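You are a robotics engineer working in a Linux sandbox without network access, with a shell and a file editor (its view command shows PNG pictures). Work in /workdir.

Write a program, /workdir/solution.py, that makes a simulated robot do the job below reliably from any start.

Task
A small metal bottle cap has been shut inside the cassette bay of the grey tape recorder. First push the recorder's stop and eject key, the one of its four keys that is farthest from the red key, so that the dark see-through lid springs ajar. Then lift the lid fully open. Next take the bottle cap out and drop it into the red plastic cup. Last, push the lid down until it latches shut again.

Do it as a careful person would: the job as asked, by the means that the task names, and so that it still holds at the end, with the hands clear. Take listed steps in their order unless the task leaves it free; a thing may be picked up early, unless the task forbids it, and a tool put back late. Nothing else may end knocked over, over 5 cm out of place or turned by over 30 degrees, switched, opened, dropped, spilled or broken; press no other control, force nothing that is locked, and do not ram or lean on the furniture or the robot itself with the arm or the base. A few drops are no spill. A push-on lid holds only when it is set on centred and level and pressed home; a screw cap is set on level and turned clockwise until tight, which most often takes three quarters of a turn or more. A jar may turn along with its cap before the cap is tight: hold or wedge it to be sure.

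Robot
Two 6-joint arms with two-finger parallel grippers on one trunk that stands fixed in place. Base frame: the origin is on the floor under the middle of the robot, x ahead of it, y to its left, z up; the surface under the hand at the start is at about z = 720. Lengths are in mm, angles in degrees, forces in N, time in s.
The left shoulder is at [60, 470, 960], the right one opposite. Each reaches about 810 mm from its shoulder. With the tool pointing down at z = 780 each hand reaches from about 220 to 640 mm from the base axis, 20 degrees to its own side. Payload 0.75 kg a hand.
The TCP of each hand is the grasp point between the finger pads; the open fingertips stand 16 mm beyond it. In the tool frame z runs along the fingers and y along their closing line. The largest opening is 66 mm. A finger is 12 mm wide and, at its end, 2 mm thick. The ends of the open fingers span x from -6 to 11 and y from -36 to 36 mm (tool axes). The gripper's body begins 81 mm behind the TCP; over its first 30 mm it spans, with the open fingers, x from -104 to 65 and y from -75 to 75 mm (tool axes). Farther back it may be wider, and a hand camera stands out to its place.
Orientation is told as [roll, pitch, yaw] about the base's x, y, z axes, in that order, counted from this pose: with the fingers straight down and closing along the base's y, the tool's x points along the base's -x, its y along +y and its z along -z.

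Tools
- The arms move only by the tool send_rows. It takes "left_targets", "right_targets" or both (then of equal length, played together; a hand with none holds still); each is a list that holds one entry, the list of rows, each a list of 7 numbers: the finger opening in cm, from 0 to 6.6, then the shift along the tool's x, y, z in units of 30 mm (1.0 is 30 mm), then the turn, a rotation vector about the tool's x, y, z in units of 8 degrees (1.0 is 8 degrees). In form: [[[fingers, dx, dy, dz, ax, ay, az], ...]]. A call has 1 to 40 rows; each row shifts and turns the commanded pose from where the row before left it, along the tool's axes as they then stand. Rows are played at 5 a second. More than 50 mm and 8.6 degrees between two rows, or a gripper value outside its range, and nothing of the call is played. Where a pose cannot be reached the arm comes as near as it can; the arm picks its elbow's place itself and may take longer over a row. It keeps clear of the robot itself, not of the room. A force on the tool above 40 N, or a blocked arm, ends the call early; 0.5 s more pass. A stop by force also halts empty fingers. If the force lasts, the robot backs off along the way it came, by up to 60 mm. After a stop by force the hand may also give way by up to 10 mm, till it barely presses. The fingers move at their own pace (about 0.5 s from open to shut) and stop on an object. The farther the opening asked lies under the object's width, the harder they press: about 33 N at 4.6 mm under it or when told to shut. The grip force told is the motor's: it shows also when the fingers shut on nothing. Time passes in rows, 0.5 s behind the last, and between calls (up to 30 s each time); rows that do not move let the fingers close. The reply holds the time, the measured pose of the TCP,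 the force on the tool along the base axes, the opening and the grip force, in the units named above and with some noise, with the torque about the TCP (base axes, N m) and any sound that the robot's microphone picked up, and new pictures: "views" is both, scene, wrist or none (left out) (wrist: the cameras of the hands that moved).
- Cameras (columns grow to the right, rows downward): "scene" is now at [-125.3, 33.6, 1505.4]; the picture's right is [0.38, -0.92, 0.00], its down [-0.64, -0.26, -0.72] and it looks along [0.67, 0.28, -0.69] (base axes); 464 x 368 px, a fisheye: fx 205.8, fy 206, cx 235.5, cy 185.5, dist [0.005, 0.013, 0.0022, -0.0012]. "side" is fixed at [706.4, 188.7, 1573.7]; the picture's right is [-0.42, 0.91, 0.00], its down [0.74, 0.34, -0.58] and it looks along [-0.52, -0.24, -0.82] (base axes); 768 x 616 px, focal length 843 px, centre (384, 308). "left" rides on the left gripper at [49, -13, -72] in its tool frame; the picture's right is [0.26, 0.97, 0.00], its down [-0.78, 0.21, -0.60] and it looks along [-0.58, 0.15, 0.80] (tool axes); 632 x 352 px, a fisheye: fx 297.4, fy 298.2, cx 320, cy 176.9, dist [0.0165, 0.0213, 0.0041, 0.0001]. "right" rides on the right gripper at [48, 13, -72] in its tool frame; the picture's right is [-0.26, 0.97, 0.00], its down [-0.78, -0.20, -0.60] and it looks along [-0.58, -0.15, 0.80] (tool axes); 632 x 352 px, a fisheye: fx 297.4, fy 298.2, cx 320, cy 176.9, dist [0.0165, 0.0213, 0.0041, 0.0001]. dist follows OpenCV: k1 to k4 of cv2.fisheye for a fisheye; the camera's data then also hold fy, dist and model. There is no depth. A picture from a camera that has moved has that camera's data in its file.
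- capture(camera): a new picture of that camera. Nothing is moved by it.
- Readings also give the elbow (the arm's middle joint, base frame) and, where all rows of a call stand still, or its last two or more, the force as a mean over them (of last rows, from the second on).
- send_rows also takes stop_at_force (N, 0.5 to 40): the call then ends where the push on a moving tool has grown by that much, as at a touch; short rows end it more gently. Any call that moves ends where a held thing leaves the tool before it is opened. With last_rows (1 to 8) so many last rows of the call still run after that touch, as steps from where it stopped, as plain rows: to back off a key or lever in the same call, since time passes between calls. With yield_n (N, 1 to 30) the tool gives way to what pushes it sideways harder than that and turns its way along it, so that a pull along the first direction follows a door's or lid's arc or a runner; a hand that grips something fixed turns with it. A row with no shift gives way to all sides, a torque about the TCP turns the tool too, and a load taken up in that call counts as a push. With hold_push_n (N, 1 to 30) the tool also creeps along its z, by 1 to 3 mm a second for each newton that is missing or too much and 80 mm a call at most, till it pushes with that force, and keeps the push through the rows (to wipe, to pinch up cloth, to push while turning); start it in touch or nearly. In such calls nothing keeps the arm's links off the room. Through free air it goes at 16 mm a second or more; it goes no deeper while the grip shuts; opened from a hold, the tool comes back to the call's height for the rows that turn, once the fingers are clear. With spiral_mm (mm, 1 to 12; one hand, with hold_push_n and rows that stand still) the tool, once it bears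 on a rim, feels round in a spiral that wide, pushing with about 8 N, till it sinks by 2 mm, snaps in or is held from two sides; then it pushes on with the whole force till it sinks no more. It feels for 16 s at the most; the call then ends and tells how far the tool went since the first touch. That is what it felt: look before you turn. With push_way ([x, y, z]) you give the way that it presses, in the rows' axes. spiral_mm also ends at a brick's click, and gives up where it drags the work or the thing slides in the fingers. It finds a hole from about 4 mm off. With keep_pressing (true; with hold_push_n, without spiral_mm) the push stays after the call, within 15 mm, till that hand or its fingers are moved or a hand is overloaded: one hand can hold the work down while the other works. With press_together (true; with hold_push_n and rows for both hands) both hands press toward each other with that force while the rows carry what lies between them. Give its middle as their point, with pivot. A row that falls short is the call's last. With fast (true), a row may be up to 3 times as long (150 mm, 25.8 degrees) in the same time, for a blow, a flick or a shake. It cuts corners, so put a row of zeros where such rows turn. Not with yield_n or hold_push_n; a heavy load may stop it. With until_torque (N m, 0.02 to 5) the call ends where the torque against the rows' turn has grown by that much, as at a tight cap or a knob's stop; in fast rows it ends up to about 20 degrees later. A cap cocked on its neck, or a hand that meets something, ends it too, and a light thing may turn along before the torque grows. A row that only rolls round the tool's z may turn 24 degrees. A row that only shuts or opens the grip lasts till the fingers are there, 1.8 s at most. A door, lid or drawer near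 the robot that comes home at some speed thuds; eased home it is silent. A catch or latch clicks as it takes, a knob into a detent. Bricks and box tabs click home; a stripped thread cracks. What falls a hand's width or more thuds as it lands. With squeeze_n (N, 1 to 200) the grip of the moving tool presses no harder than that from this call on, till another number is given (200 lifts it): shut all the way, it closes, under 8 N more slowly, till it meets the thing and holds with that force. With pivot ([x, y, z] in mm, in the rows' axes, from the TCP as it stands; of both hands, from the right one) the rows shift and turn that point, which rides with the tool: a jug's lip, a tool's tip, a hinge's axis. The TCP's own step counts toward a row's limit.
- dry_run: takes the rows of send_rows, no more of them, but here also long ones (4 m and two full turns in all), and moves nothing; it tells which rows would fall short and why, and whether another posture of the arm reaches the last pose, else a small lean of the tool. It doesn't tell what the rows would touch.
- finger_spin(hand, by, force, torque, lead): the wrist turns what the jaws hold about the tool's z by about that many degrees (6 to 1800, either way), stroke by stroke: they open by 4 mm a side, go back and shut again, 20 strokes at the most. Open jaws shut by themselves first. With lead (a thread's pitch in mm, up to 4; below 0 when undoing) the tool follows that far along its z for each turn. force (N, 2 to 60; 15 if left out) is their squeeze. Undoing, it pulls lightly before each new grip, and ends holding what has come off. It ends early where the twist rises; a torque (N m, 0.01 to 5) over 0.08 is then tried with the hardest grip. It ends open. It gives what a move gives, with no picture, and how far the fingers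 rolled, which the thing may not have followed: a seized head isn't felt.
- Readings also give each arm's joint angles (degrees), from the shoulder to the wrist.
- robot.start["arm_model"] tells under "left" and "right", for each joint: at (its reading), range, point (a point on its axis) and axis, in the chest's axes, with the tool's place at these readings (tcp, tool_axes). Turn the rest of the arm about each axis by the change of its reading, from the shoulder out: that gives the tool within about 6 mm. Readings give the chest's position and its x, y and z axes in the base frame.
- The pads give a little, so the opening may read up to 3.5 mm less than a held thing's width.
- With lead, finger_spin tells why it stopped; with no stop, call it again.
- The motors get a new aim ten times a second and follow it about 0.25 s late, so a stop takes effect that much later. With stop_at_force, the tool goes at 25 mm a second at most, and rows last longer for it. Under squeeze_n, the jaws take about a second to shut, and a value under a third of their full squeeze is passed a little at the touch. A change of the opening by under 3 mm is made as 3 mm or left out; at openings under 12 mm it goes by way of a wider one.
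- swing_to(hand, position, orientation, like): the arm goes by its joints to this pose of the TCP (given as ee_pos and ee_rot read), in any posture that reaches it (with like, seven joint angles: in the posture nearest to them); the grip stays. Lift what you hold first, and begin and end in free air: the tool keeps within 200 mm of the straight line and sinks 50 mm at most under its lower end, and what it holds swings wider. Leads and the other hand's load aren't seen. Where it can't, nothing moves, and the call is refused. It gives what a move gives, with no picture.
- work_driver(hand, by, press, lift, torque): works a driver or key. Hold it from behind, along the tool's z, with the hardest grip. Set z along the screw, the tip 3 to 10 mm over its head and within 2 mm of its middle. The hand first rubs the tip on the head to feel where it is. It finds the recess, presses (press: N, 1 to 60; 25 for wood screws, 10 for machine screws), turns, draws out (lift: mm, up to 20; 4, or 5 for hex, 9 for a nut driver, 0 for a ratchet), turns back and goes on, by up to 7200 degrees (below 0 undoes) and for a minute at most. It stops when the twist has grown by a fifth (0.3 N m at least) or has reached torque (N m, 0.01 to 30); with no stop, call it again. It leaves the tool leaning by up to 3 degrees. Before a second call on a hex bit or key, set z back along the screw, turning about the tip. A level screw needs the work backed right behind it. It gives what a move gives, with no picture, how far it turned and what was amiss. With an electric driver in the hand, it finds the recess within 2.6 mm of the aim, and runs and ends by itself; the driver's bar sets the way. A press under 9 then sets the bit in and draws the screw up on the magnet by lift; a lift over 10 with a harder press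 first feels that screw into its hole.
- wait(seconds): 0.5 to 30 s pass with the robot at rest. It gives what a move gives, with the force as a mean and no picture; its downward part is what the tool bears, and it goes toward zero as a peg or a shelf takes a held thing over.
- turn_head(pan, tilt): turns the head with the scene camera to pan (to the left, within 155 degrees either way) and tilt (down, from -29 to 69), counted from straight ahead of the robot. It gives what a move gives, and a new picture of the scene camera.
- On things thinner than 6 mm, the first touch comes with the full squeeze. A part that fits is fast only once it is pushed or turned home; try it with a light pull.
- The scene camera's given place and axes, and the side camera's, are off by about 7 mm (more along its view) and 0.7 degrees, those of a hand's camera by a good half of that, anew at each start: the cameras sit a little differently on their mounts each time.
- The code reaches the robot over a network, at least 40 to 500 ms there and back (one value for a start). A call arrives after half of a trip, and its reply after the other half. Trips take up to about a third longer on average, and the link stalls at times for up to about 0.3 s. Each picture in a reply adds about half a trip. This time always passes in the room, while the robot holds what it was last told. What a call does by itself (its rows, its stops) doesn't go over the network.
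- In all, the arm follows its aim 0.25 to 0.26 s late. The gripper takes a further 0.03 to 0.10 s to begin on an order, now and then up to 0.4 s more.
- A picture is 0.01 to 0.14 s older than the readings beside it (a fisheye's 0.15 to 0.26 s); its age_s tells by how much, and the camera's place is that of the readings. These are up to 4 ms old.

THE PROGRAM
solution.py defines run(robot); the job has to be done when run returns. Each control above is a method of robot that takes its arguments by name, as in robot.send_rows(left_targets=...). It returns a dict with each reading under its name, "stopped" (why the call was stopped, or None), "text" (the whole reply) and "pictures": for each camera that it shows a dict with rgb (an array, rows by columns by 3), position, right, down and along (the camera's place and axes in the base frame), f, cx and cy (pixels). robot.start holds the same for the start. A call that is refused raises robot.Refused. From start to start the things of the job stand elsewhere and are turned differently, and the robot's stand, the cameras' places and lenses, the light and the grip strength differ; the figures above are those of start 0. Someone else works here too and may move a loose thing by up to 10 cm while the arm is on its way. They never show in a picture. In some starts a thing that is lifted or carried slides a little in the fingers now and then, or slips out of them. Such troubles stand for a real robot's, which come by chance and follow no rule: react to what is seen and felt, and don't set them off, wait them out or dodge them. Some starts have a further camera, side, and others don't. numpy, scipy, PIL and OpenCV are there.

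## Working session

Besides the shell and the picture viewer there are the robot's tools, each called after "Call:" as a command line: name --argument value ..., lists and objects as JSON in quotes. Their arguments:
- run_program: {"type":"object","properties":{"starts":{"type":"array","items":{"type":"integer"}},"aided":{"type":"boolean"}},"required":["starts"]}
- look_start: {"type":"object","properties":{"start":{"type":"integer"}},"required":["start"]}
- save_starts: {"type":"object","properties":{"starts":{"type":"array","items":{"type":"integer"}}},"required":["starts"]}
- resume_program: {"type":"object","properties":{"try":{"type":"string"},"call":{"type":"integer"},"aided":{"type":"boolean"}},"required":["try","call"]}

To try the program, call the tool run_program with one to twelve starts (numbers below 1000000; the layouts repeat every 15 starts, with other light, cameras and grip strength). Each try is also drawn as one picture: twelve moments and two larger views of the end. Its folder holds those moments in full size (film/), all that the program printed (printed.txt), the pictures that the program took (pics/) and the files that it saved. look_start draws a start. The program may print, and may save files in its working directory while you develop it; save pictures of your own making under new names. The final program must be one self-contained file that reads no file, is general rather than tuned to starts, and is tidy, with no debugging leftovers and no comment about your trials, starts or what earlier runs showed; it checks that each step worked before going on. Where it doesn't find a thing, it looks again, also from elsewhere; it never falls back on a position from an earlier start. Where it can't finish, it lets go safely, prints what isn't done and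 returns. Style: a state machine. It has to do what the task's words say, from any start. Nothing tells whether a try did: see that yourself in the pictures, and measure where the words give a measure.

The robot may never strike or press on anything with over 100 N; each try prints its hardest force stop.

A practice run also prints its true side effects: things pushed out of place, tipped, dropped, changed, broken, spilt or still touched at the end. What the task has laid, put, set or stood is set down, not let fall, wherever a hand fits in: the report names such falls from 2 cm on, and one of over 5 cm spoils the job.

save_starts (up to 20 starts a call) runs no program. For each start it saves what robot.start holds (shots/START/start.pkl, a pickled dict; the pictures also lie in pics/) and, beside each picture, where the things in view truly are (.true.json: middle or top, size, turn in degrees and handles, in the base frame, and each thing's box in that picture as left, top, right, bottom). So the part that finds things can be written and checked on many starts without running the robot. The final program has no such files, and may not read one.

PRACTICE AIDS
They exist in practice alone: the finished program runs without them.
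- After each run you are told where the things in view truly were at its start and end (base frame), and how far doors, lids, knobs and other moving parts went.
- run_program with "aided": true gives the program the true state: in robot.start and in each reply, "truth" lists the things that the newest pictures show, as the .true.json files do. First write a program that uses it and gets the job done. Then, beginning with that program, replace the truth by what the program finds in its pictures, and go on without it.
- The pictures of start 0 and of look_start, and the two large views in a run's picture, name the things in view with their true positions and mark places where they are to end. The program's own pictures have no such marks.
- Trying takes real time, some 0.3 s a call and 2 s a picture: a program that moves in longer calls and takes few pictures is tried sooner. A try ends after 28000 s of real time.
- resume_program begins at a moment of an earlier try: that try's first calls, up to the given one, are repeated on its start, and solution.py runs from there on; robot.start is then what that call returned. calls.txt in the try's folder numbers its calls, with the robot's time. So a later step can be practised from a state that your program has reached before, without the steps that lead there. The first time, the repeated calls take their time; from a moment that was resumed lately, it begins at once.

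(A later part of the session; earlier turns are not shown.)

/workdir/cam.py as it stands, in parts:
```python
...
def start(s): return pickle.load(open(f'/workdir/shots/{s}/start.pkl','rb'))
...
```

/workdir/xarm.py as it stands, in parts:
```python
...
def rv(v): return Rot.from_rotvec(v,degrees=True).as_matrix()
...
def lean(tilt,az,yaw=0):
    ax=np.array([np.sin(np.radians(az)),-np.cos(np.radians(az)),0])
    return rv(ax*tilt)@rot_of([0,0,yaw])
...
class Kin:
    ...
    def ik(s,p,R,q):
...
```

View /workdir/v/a.png

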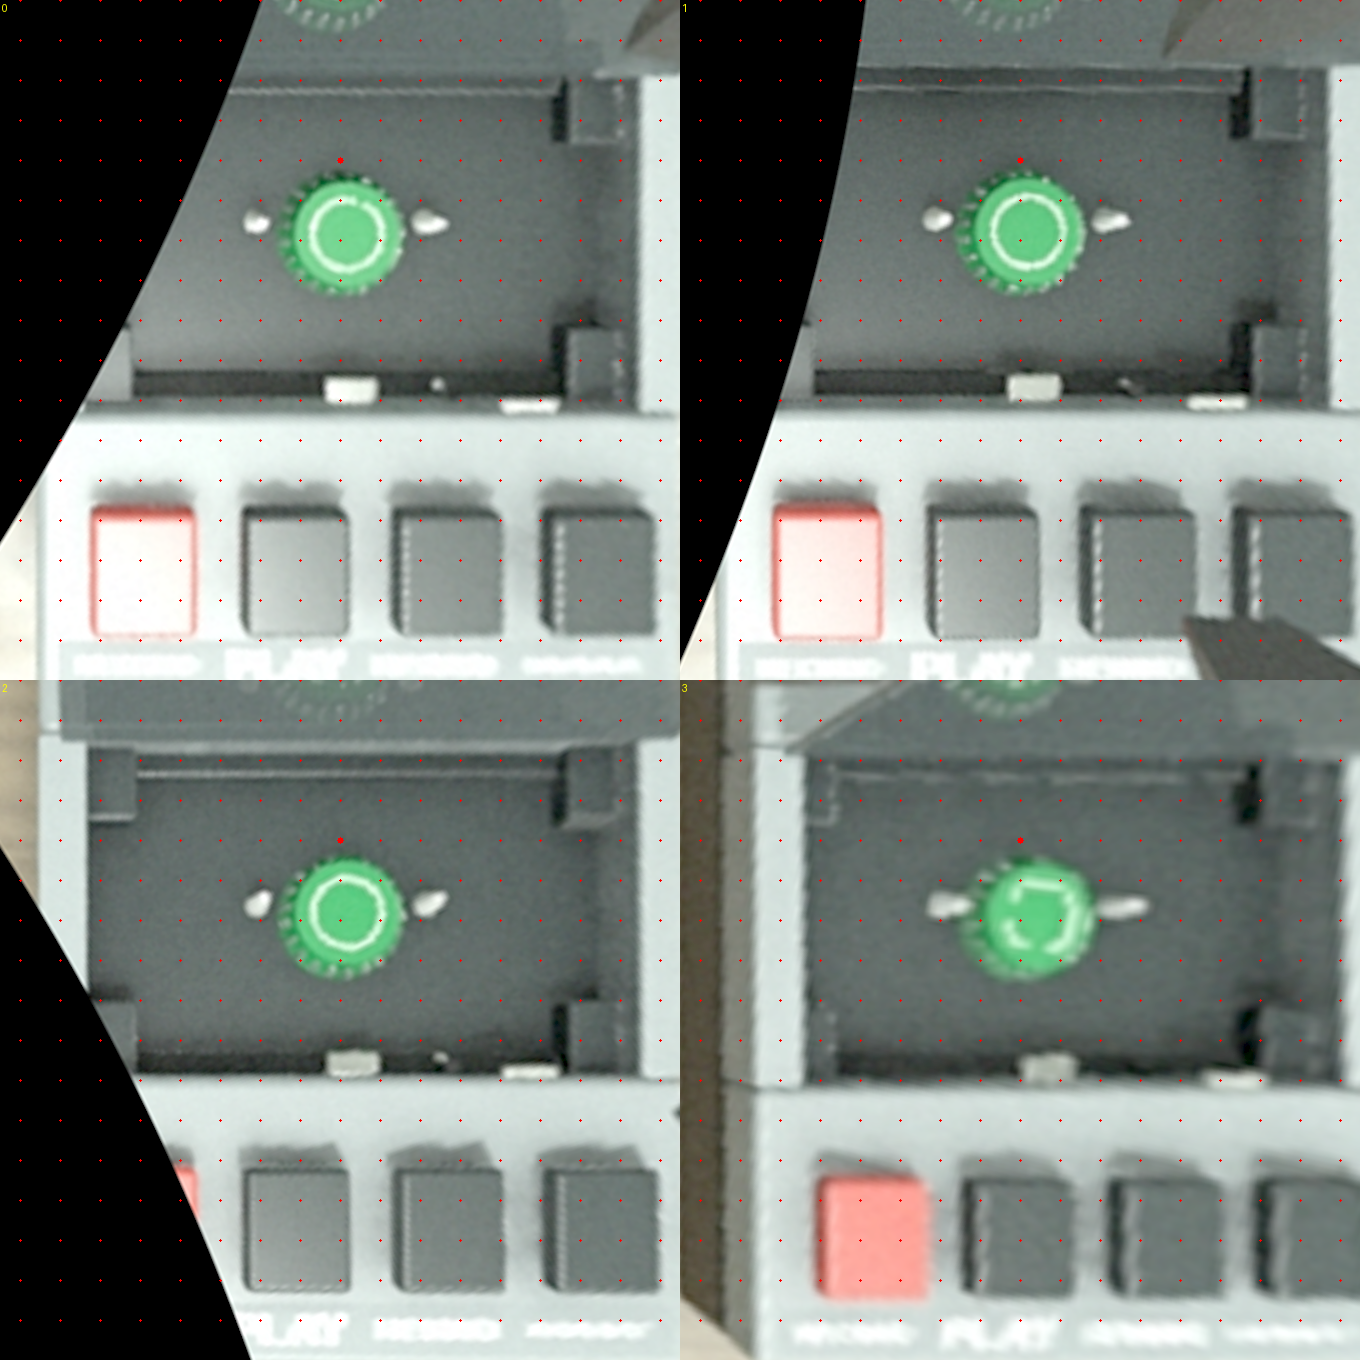

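View /workdir/v/b.png

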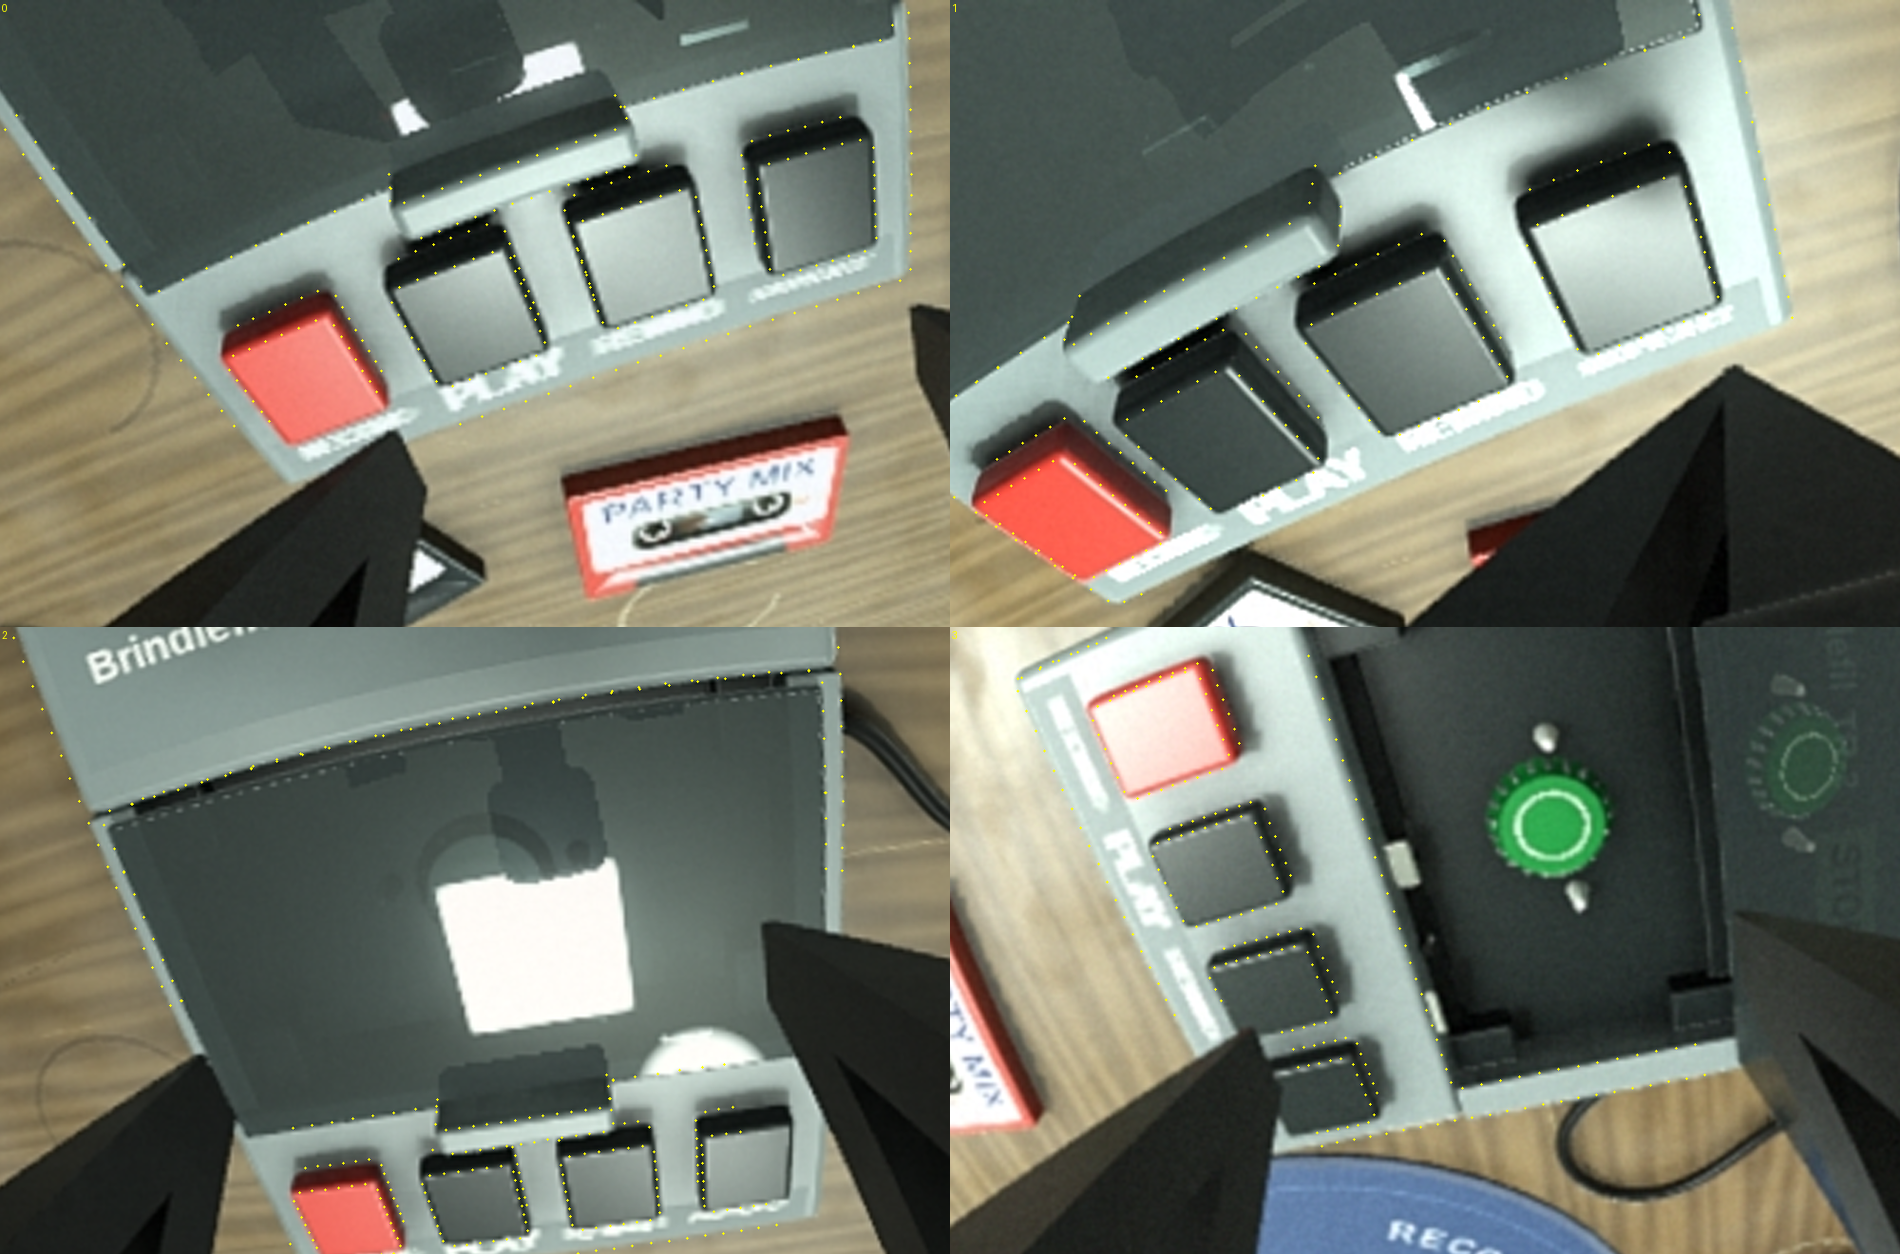

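```bash
cd /workdir; cat > clear.py <<'E'
import numpy as np
from xarm import *
from cam import start
def hand(w):
    P={}
    f=[]
    for z in np.r_[np.arange(16,-74,-2.)]:
        h=np.interp(-z,[-16,15,45,60,62,74],[6,18,33,32,21,21]); t=np.interp(-z,[-16,15,45,74],[2,12,21,21])
        for s in(-1,1):
            for x in np.linspace(-h,h,9):
                for tt in(0,t): f.append([x,s*(w/2+tt),z])
    P['finger']=np.array(f)
    r=[]
    for y in np.linspace(-76,76,39):
        for z,h in((-73,20),(-85,np.interp(abs(y),[0,30,76],[29,29,21])),(-99,np.interp(abs(y),[0,30,76],[38,38,22]))):
            for x in np.linspace(-h,h,11): r.append([x,y,z])
    P['rail']=np.array(r)
    P['cam']=np.array([[x,y,z] for x in(45,57,68) for y in(2,13,26) for z in(-70,-82,-93)])
    P['d405']=np.array([[x,y,z] for x in np.linspace(-108,-58,8) for y in np.linspace(-26,26,5) for z in(-88,-100,-125)])
    return P
def bd(X,lo,hi):
    d=np.maximum(np.array(lo)-X,X-np.array(hi)); return (np.linalg.norm(np.maximum(d,0),axis=1)+np.minimum(d.max(1),0)).min()
def clear(yaw,pitch,w,cap=(18,0),th=100):
    R=lean(pitch,yaw,yaw); tip=np.array([cap[0],cap[1],-18+6*np.sin(np.radians(abs(pitch)))])
    u=np.array([np.cos(np.radians(yaw)),np.sin(np.radians(yaw)),0]); tip=tip+u*3*np.sign(pitch)
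    p=tip-16*R[:,2]; H={k:p+v@R.T for k,v in hand(w).items()}; o={}
    for k,X in H.items():
        Xl=(X-[-20,0,2])@rv([0,-th,0]); o['lid_'+k]=min(bd(Xl,[0,-70,-2],[86,70,2]),bd(Xl,[81,-20,0],[88,20,15]))
    X=H['finger']; o['walls']=min(bd(X,[58,-75,-20],[125,75,0]),bd(X,[52,-75,-20],[125,75,-8]),bd(X,[-125,-75,-20],[-22,75,0]),bd(X,[-125,-75,-20],[-17,75,-6]),bd(X,[78,-63,0],[106,63,9]))
    sp=[]
    for ww in(w,31):
        X=p+hand(ww)['finger']@R.T; X=X[X[:,2]<-6]; sp.append(min(np.hypot(X[:,0]-15,X[:,1]-s*21).min() for s in(-1,1))-2.5)
    o['spindle']=sp[0];o['spindle_shut']=sp[1]
    return p,R,o
if __name__=='__main__':
  K=Kin(start(3),'right')
  for yaw in(50,60,70,90,110,120,130,135,140,145):
    for pitch in(-15,0,15,25,35):
        p,R,o=clear(yaw,pitch,43)
        try: q=K.ik(p+[490,-130,772],R,[37,40,65,0,70,37-yaw]).round()
        except: q=None
        print(yaw,pitch,{k:round(float(v)) for k,v in o.items()},q)
E
python3 clear.py
```

```text
50 -15 {'lid_finger': 0, 'lid_rail': -2, 'lid_cam': 1, 'lid_d405': 78, 'walls': 5, 'spindle': 4, 'spindle_shut': 1} None
50 0 {'lid_finger': -2, 'lid_rail': -2, 'lid_cam': -1, 'lid_d405': 67, 'walls': 7, 'spindle': 5, 'spindle_shut': 2} [ 37.  56.  55.  -0.  69. -13.]
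50 15 {'lid_finger': -2, 'lid_rail': -2, 'lid_cam': 0, 'lid_d405': 53, 'walls': 5, 'spindle': 5, 'spindle_shut': 2} [ 36.  46.  76.   5.  43. -18.]
50 25 {'lid_finger': -2, 'lid_rail': -2, 'lid_cam': 2, 'lid_d405': 42, 'walls': 2, 'spindle': 6, 'spindle_shut': 3} [ 35.  42.  87.  14.  27. -26.]
50 35 {'lid_finger': -2, 'lid_rail': -3, 'lid_cam': 10, 'lid_d405': 30, 'walls': -1, 'spindle': 6, 'spindle_shut': 2} [ 34.  40.  96.  44.  13. -56.]
60 -15 {'lid_finger': -2, 'lid_rail': -2, 'lid_cam': 5, 'lid_d405': 65, 'walls': 4, 'spindle': 8, 'spindle_shut': 4} None
60 0 {'lid_finger': -2, 'lid_rail': -3, 'lid_cam': -1, 'lid_d405': 56, 'walls': 5, 'spindle': 8, 'spindle_shut': 5} [ 37.  56.  55.  -0.  69. -23.]
60 15 {'lid_finger': -2, 'lid_rail': -3, 'lid_cam': -1, 'lid_d405': 46, 'walls': 4, 'spindle': 8, 'spindle_shut': 5} [ 35.  47.  75.   9.  45. -31.]
60 25 {'lid_finger': -2, 'lid_rail': -3, 'lid_cam': 1, 'lid_d405': 38, 'walls': 2, 'spindle': 9, 'spindle_shut': 6} [ 33.  43.  86.  22.  31. -44.]
60 35 {'lid_finger': -2, 'lid_rail': -3, 'lid_cam': 1, 'lid_d405': 29, 'walls': -1, 'spindle': 10, 'spindle_shut': 5} [ 31.  41.  94.  51.  21. -73.]
70 -15 {'lid_finger': -2, 'lid_rail': -2, 'lid_cam': 10, 'lid_d405': 52, 'walls': 4, 'spindle': 12, 'spindle_shut': 7} None
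70 0 {'lid_finger': -2, 'lid_rail': -3, 'lid_cam': 0, 'lid_d405': 45, 'walls': 5, 'spindle': 12, 'spindle_shut': 7} [ 37.  56.  55.  -0.  69. -33.]
70 15 {'lid_finger': -2, 'lid_rail': -3, 'lid_cam': -1, 'lid_d405': 39, 'walls': 4, 'spindle': 12, 'spindle_shut': 8} [ 34.  48.  73.  12.  47. -43.]
70 25 {'lid_finger': -2, 'lid_rail': -3, 'lid_cam': 2, 'lid_d405': 35, 'walls': 2, 'spindle': 13, 'spindle_shut': 9} [ 32.  44.  83.  27.  36. -58.]
70 35 {'lid_finger': -2, 'lid_rail': -3, 'lid_cam': 4, 'lid_d405': 29, 'walls': 0, 'spindle': 13, 'spindle_shut': 9} [ 29.  43.  91.  51.  29. -83.]
90 -15 {'lid_finger': -1, 'lid_rail': -3, 'lid_cam': 23, 'lid_d405': 24, 'walls': 6, 'spindle': 19, 'spindle_shut': 14} [ 41.  68.  32. -11.  90. -48.]
90 0 {'lid_finger': 1, 'lid_rail': -3, 'lid_cam': 21, 'lid_d405': 24, 'walls': 7, 'spindle': 19, 'spindle_shut': 14} [ 37.  56.  55.  -0.  69. -53.]
90 15 {'lid_finger': -1, 'lid_rail': -3, 'lid_cam': 19, 'lid_d405': 28, 'walls': 6, 'spindle': 19, 'spindle_shut': 14} [ 33.  50.  68.  15.  54. -66.]
90 25 {'lid_finger': -2, 'lid_rail': -2, 'lid_cam': 18, 'lid_d405': 30, 'walls': 6, 'spindle': 17, 'spindle_shut': 11} [ 29.  48.  75.  30.  48. -79.]
90 35 {'lid_finger': -2, 'lid_rail': -2, 'lid_cam': 20, 'lid_d405': 30, 'walls': 4, 'spindle': 16, 'spindle_shut': 10} [ 26.  48.  80.  46.  45. -95.]
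110 -15 {'lid_finger': -2, 'lid_rail': -3, 'lid_cam': 33, 'lid_d405': -1, 'walls': 4, 'spindle': 12, 'spindle_shut': 8} [ 42.  62.  45. -14.  80. -65.]
110 0 {'lid_finger': -2, 'lid_rail': -3, 'lid_cam': 38, 'lid_d405': -1, 'walls': 5, 'spindle': 12, 'spindle_shut': 8} [ 37.  56.  55.  -0.  69. -73.]
110 15 {'lid_finger': -2, 'lid_rail': -2, 'lid_cam': 42, 'lid_d405': 19, 'walls': 4, 'spindle': 12, 'spindle_shut': 7} [ 32.  54.  61.  16.  63. -85.]
110 25 {'lid_finger': 3, 'lid_rail': -2, 'lid_cam': 44, 'lid_d405': 28, 'walls': 3, 'spindle': 10, 'spindle_shut': 4} [ 28.  54.  64.  28.  62. -95.]
110 35 {'lid_finger': 7, 'lid_rail': -2, 'lid_cam': 47, 'lid_d405': 34, 'walls': 0, 'spindle': 9, 'spindle_shut': 3} [  25.   55.   65.   40.   63. -105.]
120 -15 {'lid_finger': -2, 'lid_rail': -3, 'lid_cam': 38, 'lid_d405': -1, 'walls': 4, 'spindle': 8, 'spindle_shut': 5} [ 42.  59.  50. -15.  75. -73.]
120 0 {'lid_finger': -2, 'lid_rail': -3, 'lid_cam': 47, 'lid_d405': -1, 'walls': 5, 'spindle': 8, 'spindle_shut': 5} [ 37.  56.  55.  -0.  69. -83.]
120 15 {'lid_finger': -2, 'lid_rail': -2, 'lid_cam': 53, 'lid_d405': 16, 'walls': 4, 'spindle': 8, 'spindle_shut': 4} [ 32.  56.  57.  16.  68. -94.]
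120 25 {'lid_finger': 5, 'lid_rail': -2, 'lid_cam': 57, 'lid_d405': 27, 'walls': 2, 'spindle': 6, 'spindle_shut': 1} [  28.   57.   57.   27.   69. -102.]
120 35 {'lid_finger': 10, 'lid_rail': -2, 'lid_cam': 61, 'lid_d405': 37, 'walls': -1, 'spindle': 6, 'spindle_shut': 0} [  25.   59.   56.   37.   73. -109.]
130 -15 {'lid_finger': -2, 'lid_rail': -2, 'lid_cam': 44, 'lid_d405': 0, 'walls': 5, 'spindle': 5, 'spindle_shut': 2} [ 43.  57.  55. -16.  70. -82.]
130 0 {'lid_finger': -2, 'lid_rail': -2, 'lid_cam': 56, 'lid_d405': -1, 'walls': 7, 'spindle': 5, 'spindle_shut': 2} [ 37.  56.  55.  -0.  69. -93.]
130 15 {'lid_finger': 0, 'lid_rail': -2, 'lid_cam': 65, 'lid_d405': 15, 'walls': 5, 'spindle': 4, 'spindle_shut': 1} [  32.   58.   52.   16.   73. -103.]
130 25 {'lid_finger': 8, 'lid_rail': 1, 'lid_cam': 70, 'lid_d405': 27, 'walls': 2, 'spindle': 3, 'spindle_shut': -2} [  28.   61.   49.   25.   77. -109.]
130 35 {'lid_finger': 12, 'lid_rail': 10, 'lid_cam': 74, 'lid_d405': 39, 'walls': -1, 'spindle': 3, 'spindle_shut': -2} [  25.   65.   44.   34.   83. -113.]
135 -15 {'lid_finger': -2, 'lid_rail': -2, 'lid_cam': 47, 'lid_d405': 0, 'walls': 6, 'spindle': 3, 'spindle_shut': 1} [ 43.  56.  57. -16.  67. -86.]
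135 0 {'lid_finger': -2, 'lid_rail': -2, 'lid_cam': 60, 'lid_d405': 0, 'walls': 7, 'spindle': 3, 'spindle_shut': 1} [ 37.  56.  55.  -0.  69. -98.]
135 15 {'lid_finger': 1, 'lid_rail': -2, 'lid_cam': 70, 'lid_d405': 14, 'walls': 6, 'spindle': 3, 'spindle_shut': 0} [  32.   59.   50.   15.   75. -108.]
135 25 {'lid_finger': 10, 'lid_rail': 6, 'lid_cam': 76, 'lid_d405': 27, 'walls': 2, 'spindle': 2, 'spindle_shut': -1} [  29.   63.   44.   24.   81. -112.]
135 35 {'lid_finger': 13, 'lid_rail': 17, 'lid_cam': 80, 'lid_d405': 39, 'walls': -1, 'spindle': 2, 'spindle_shut': -1} [  26.   69.   36.   33.   88. -114.]
140 -15 {'lid_finger': -2, 'lid_rail': -2, 'lid_cam': 50, 'lid_d405': 1, 'walls': 6, 'spindle': 1, 'spindle_shut': 0} [ 43.  55.  59. -16.  65. -91.]
140 0 {'lid_finger': -2, 'lid_rail': -2, 'lid_cam': 64, 'lid_d405': -1, 'walls': 8, 'spindle': 1, 'spindle_shut': 0} [  37.   56.   55.   -0.   69. -103.]
140 15 {'lid_finger': 3, 'lid_rail': 0, 'lid_cam': 75, 'lid_d405': 14, 'walls': 7, 'spindle': 1, 'spindle_shut': 0} [  32.   61.   47.   15.   77. -112.]
140 25 {'lid_finger': 12, 'lid_rail': 12, 'lid_cam': 82, 'lid_d405': 27, 'walls': 3, 'spindle': 1, 'spindle_shut': 0} [  29.   66.   39.   23.   85. -115.]
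140 35 {'lid_finger': 15, 'lid_rail': 25, 'lid_cam': 87, 'lid_d405': 40, 'walls': -1, 'spindle': 1, 'spindle_shut': 0} [  26.   74.   25.   32.   96. -115.]
145 -15 {'lid_finger': -2, 'lid_rail': -2, 'lid_cam': 53, 'lid_d405': -1, 'walls': 7, 'spindle': 0, 'spindle_shut': -2} [ 42.  54.  61. -17.  63. -95.]
145 0 {'lid_finger': -2, 'lid_rail': -2, 'lid_cam': 68, 'lid_d405': -1, 'walls': 9, 'spindle': 0, 'spindle_shut': -1} [  37.   56.   55.   -0.   69. -108.]
145 15 {'lid_finger': 5, 'lid_rail': 6, 'lid_cam': 81, 'lid_d405': 14, 'walls': 7, 'spindle': 0, 'spindle_shut': -1} [  32.   62.   44.   14.   80. -116.]
145 25 {'lid_finger': 14, 'lid_rail': 18, 'lid_cam': 88, 'lid_d405': 27, 'walls': 3, 'spindle': 0, 'spindle_shut': -1} [  29.   69.   32.   22.   90. -118.]
145 35 {'lid_finger': 16, 'lid_rail': 32, 'lid_cam': 93, 'lid_d405': 41, 'walls': -1, 'spindle': 0, 'spindle_shut': -1} None
```

```bash
cd /workdir; ls; echo; cat xarm.py; echo ------; cat e3.py; echo ------; cat e4.py
```

```text
cam.py
clear.py
e1.py
e2.py
e3.py
e4.py
fit.py
kin.py
mont.py
pics
runs
shots
solution.py
start0
summ.py
t1.py
t2.py
t3.py
v
views.pkl
views2.pkl
xarm.py
xlib.py

import numpy as np, pickle
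from scipy.spatial.transform import Rotation as Rot
R0=np.diag([-1.,1.,-1.])
def rot_of(rpy): return Rot.from_euler('xyz',rpy,degrees=True).as_matrix()@R0
def rv(v): return Rot.from_rotvec(v,degrees=True).as_matrix()
def vr(R): return Rot.from_matrix(R).as_rotvec(degrees=True)
def lean(tilt,az,yaw=0):
    ax=np.array([np.sin(np.radians(az)),-np.cos(np.radians(az)),0])
    return rv(ax*tilt)@rot_of([0,0,yaw])
LOG=[]
def log(tag,r,**k): LOG.append(dict(tag=tag,r=r,**k))
def dump(): pickle.dump(LOG,open('log.pkl','wb'))
USED=[0,1,3,4,5,6]
class Kin:
    def __init__(s,start,side):
        m=start['arm_model'][side]; o=np.array(start['chest position'])
        s.at=np.array(m['at'])[USED]; s.pt=np.array(m['point'])[USED]+o; s.ax=np.array(m['axis'])[USED]
        s.ax/=np.linalg.norm(s.ax,axis=1)[:,None]
        s.tcp=np.array(m['tcp'])+o; s.R=Rot.from_matrix(np.array(m['tool_axes']).T).as_matrix(); s.rng=np.array(m['range'])[USED]
    def fk(s,q):
        R=np.eye(3);t=np.zeros(3);P=[];A=[]
        Qs=Rot.from_rotvec(s.ax*(q-s.at)[:,None],degrees=True).as_matrix()
        for i in range(6):
            P.append(R@s.pt[i]+t);A.append(R@s.ax[i])
            t=t+R@(s.pt[i]-Qs[i]@s.pt[i]);R=R@Qs[i]
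        p=R@s.tcp+t;P=np.array(P);A=np.array(A)
        return p,R@s.R,np.vstack([np.cross(A,p-P).T*np.pi/180,A.T])
    def ik(s,p,R,q):
        q=np.array(q,float)
        for i in range(40):
            p0,R0,J=s.fk(q)
            e=np.r_[p-p0,vr(R@R0.T)]
            if np.abs(e).max()<2e-2: return q
            dq=np.linalg.solve(J.T@J+1e-3*np.eye(6),J.T@e); dq*=min(1,15/np.abs(dq).max())
            q+=dq
        raise RuntimeError('ik')
def between(p,R,p1,R1,step,turn):
    v=vr(R.T@R1); n=max(1,int(np.ceil(max(np.linalg.norm(p1-p)/step,np.linalg.norm(v)/turn))))
    return [(p+(p1-p)*k/n,R@rv(v*k/n)) for k in range(1,n+1)]
class Arm:
    def __init__(s,robot,side):
        s.robot=robot;s.side=side;s.r=robot.start;s.k=Kin(robot.start,side)
        s.p=s.pos();s.R=s.rot();s.w=66
        s.lead=np.array([[-.15,-1.5,-.4,-.1,-.6,-.2],[.15,.2,.6,.1,.1,.2]]); s.off=np.zeros(6)
    def pos(s): return np.array(s.r[s.side+'_ee_pos'],float)
    def rot(s): return rot_of(s.r[s.side+'_ee_rot'])
    def q(s): return s.k.ik(s.pos(),s.rot(),np.array(s.r[s.side+'_joint angles'])[USED])
    def go(s,way,tag='',w=None,step=30,turn=7,hold=0,learn=True,**kw):
        if w is not None: s.w=w
        p,R,q=s.pos(),s.rot(),s.q(); aims=[]; off=s.off.copy(); sense=np.zeros(6); ref=q.copy()
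        for p1,R1 in way:
            for p,R in between(p,R,np.array(p1,float),R1,step,turn):
                q=s.k.ik(p,R,q); dq=q-ref; m=np.abs(dq)>0.06
                sense[m]=np.sign(dq[m]); ref[m]=q[m]
                off=np.where(sense>0,s.lead[1],np.where(sense<0,s.lead[0],off))
                aims.append(s.k.fk(q+off)[:2])
        rows=[]; pc,Rc=s.p,s.R
        for pa,Ra in aims:
            for p2,R2 in between(pc,Rc,pa,Ra,45,8):
                rows.append([s.w/10,*(Rc.T@(p2-pc)/30),*(vr(Rc.T@R2)/8)]); pc,Rc=p2,R2
        rows+=[[s.w/10,0,0,0,0,0,0]]*hold
        rows=[[float(v) for v in r] for r in rows]
        for i in range(0,len(rows),40):
            s.r=s.robot.send_rows(**{s.side+'_targets':[rows[i:i+40]]},**kw)
        s.p,s.R=pc,Rc
        qm=s.q(); s.off=s.k.ik(s.p,s.R,qm)-qm
        if learn:
            for j in range(6):
                if sense[j]: s.lead[int(sense[j]>0),j]=s.off[j]
        r=s.r
        print('%-10s'%tag,'t',r['t'],'to',p.round(1),'err',(s.pos()-p).round(1),vr(s.rot()@R.T).round(1),'off',s.off.round(2),sense.astype(int),'F',r[s.side+'_contact_force'],'w',r[s.side+'_gripper_width'],r[s.side+'_finger_force'],r['stopped'] or '',r.get('heard',''))
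        log(tag,r,cmd=(s.p.copy(),s.R.copy()))
        return s.r
    def settle(s,p,R,tag='',tol=1.5,**kw):
        s.go([(p,R)],tag,**kw)
        for i in range(3):
            if np.linalg.norm(s.pos()-p)<tol: break
            s.go([(p,R)],tag+'+',hold=1)
    def look(s,tag,cam=None):
        r=s.robot.capture(camera=cam or s.side); log(tag,r,state=s.r); return r
def truth(r,name):
    for x in r['truth']:
        if x['name']==name: return x
def st(r):
    for n in ('cassette lid','bottle cap'):
        t=truth(r,n)
        if t: print('   ',n,t.get('now'),t if n=='bottle cap' else '')
    return r
np.set_printoptions(suppress=True,linewidth=200)
------
def run(robot):
  try: run1(robot)
  finally: dump()
def run1(robot):
    log('start',robot.start)
    c=np.array(truth(robot.start,'tape recorder')['centre']); c[2]=772
    L=Arm(robot,'left');A=Arm(robot,'right')
    L.go([([330,200,1100],rot_of([0,0,0]))],'left away')
    A.go([(c+[-80,-20,200],lean(0,35))],'survey',hold=2); A.look('s')
    R=lean(22,50,50)
    key=c+[92,51,9]
    A.settle(key+[0,0,25]-16*R[:,2],R,'overkey',w=0); A.look('overkey')
    A.go([(key+[0,0,3]-16*R[:,2],R)],'down',step=4,hold=1); A.look('overkey')
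    A.go([(key+[0,0,-8]-16*R[:,2],R)],'press',step=3,hold=1,learn=False); st(A.look('press'))
    A.go([(key+[0,0,70]-16*R[:,2],R)],'up')
    def tab(th,p,back=0):
        t=np.radians(th); r,n=84,11
        R=lean(p,0,0)
        return c+[-20+r*np.cos(t)-n*np.sin(t),0,2+r*np.sin(t)+n*np.cos(t)]-(11+back)*R[:,2],R
    A.settle(*tab(12,15,35),'overtab',w=60,hold=1); st(A.look('t'))
    A.settle(*tab(12,15,10),'overtab',step=5,hold=1); st(A.look('t'))
    A.settle(*tab(12,15,0),'attab',step=3,hold=1); st(A.look('t'))
    A.go([],'grip',w=0,hold=6,squeeze_n=8); st(A.look('t')); A.look('t','side')
    th=12
    for t1 in (25,40,55,70,85,98):
        A.go([tab(t,15+(t-12)*0.45) for t in np.linspace(th,t1,5)[1:]],'arc%d'%t1,hold=1); th=t1
        st(A.look('arc'))
    A.look('t','side')
    A.go([],'release',w=60,hold=4); st(A.look('t'))
    A.go([(A.pos()+[-10,0,60],A.rot())],'away',hold=2); st(A.look('t'))
    A.go([(c+[0,0,170],lean(0,0,0)),(c+[20,-20,150],lean(5,90,80))],'look',hold=2); st(A.look('t'))
    A.go([(c+[30,-20,110],lean(5,90,90))],'look',hold=2); st(A.look('t'))
    A.go([(c+[30,-20,130],lean(0,90,130))],'look',hold=2); st(A.look('t'))
    A.go([(c+[30,-150,200],lean(0,90,90))],'look',hold=2); st(A.look('t'))
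    st(A.look('t','side'))
------
def run(robot):
  try: run1(robot)
  finally: dump()
def run1(robot):
    log('start',robot.start)
    L=Arm(robot,'left');A=Arm(robot,'right')
    L.go([([330,330,1100],rot_of([0,0,0]))],'left away')
    S=robot.start['pictures']['side']; print(S['position'],S['along'])
    p=np.array([650,-150,860.])
    d=p+[-50,-30,60]-np.array(S['position']); az=np.degrees(np.arctan2(d[1],d[0])); el=np.degrees(np.arctan2(-d[2],np.hypot(*d[:2])))
    print(az,el)
    A.go([([520,-200,980],lean(20,az+180,az+180))],'pose',w=44)
    for dy in (0,90,170):
        yaw=az+180+dy
        A.go([(p,lean(el,az+180,yaw))],'pose',w=44,hold=3); A.look('g','side')
    A.go([(p,lean(el,az+180,az+180+90))],'pose',w=0,hold=3); A.look('g','side')
    A.go([(p,lean(el,az+180,az+180))],'pose',w=0,hold=3); A.look('g','side')
    A.go([([480,-200,900],lean(0,0,0))],'pose',w=44,hold=3); A.look('g','side')
```

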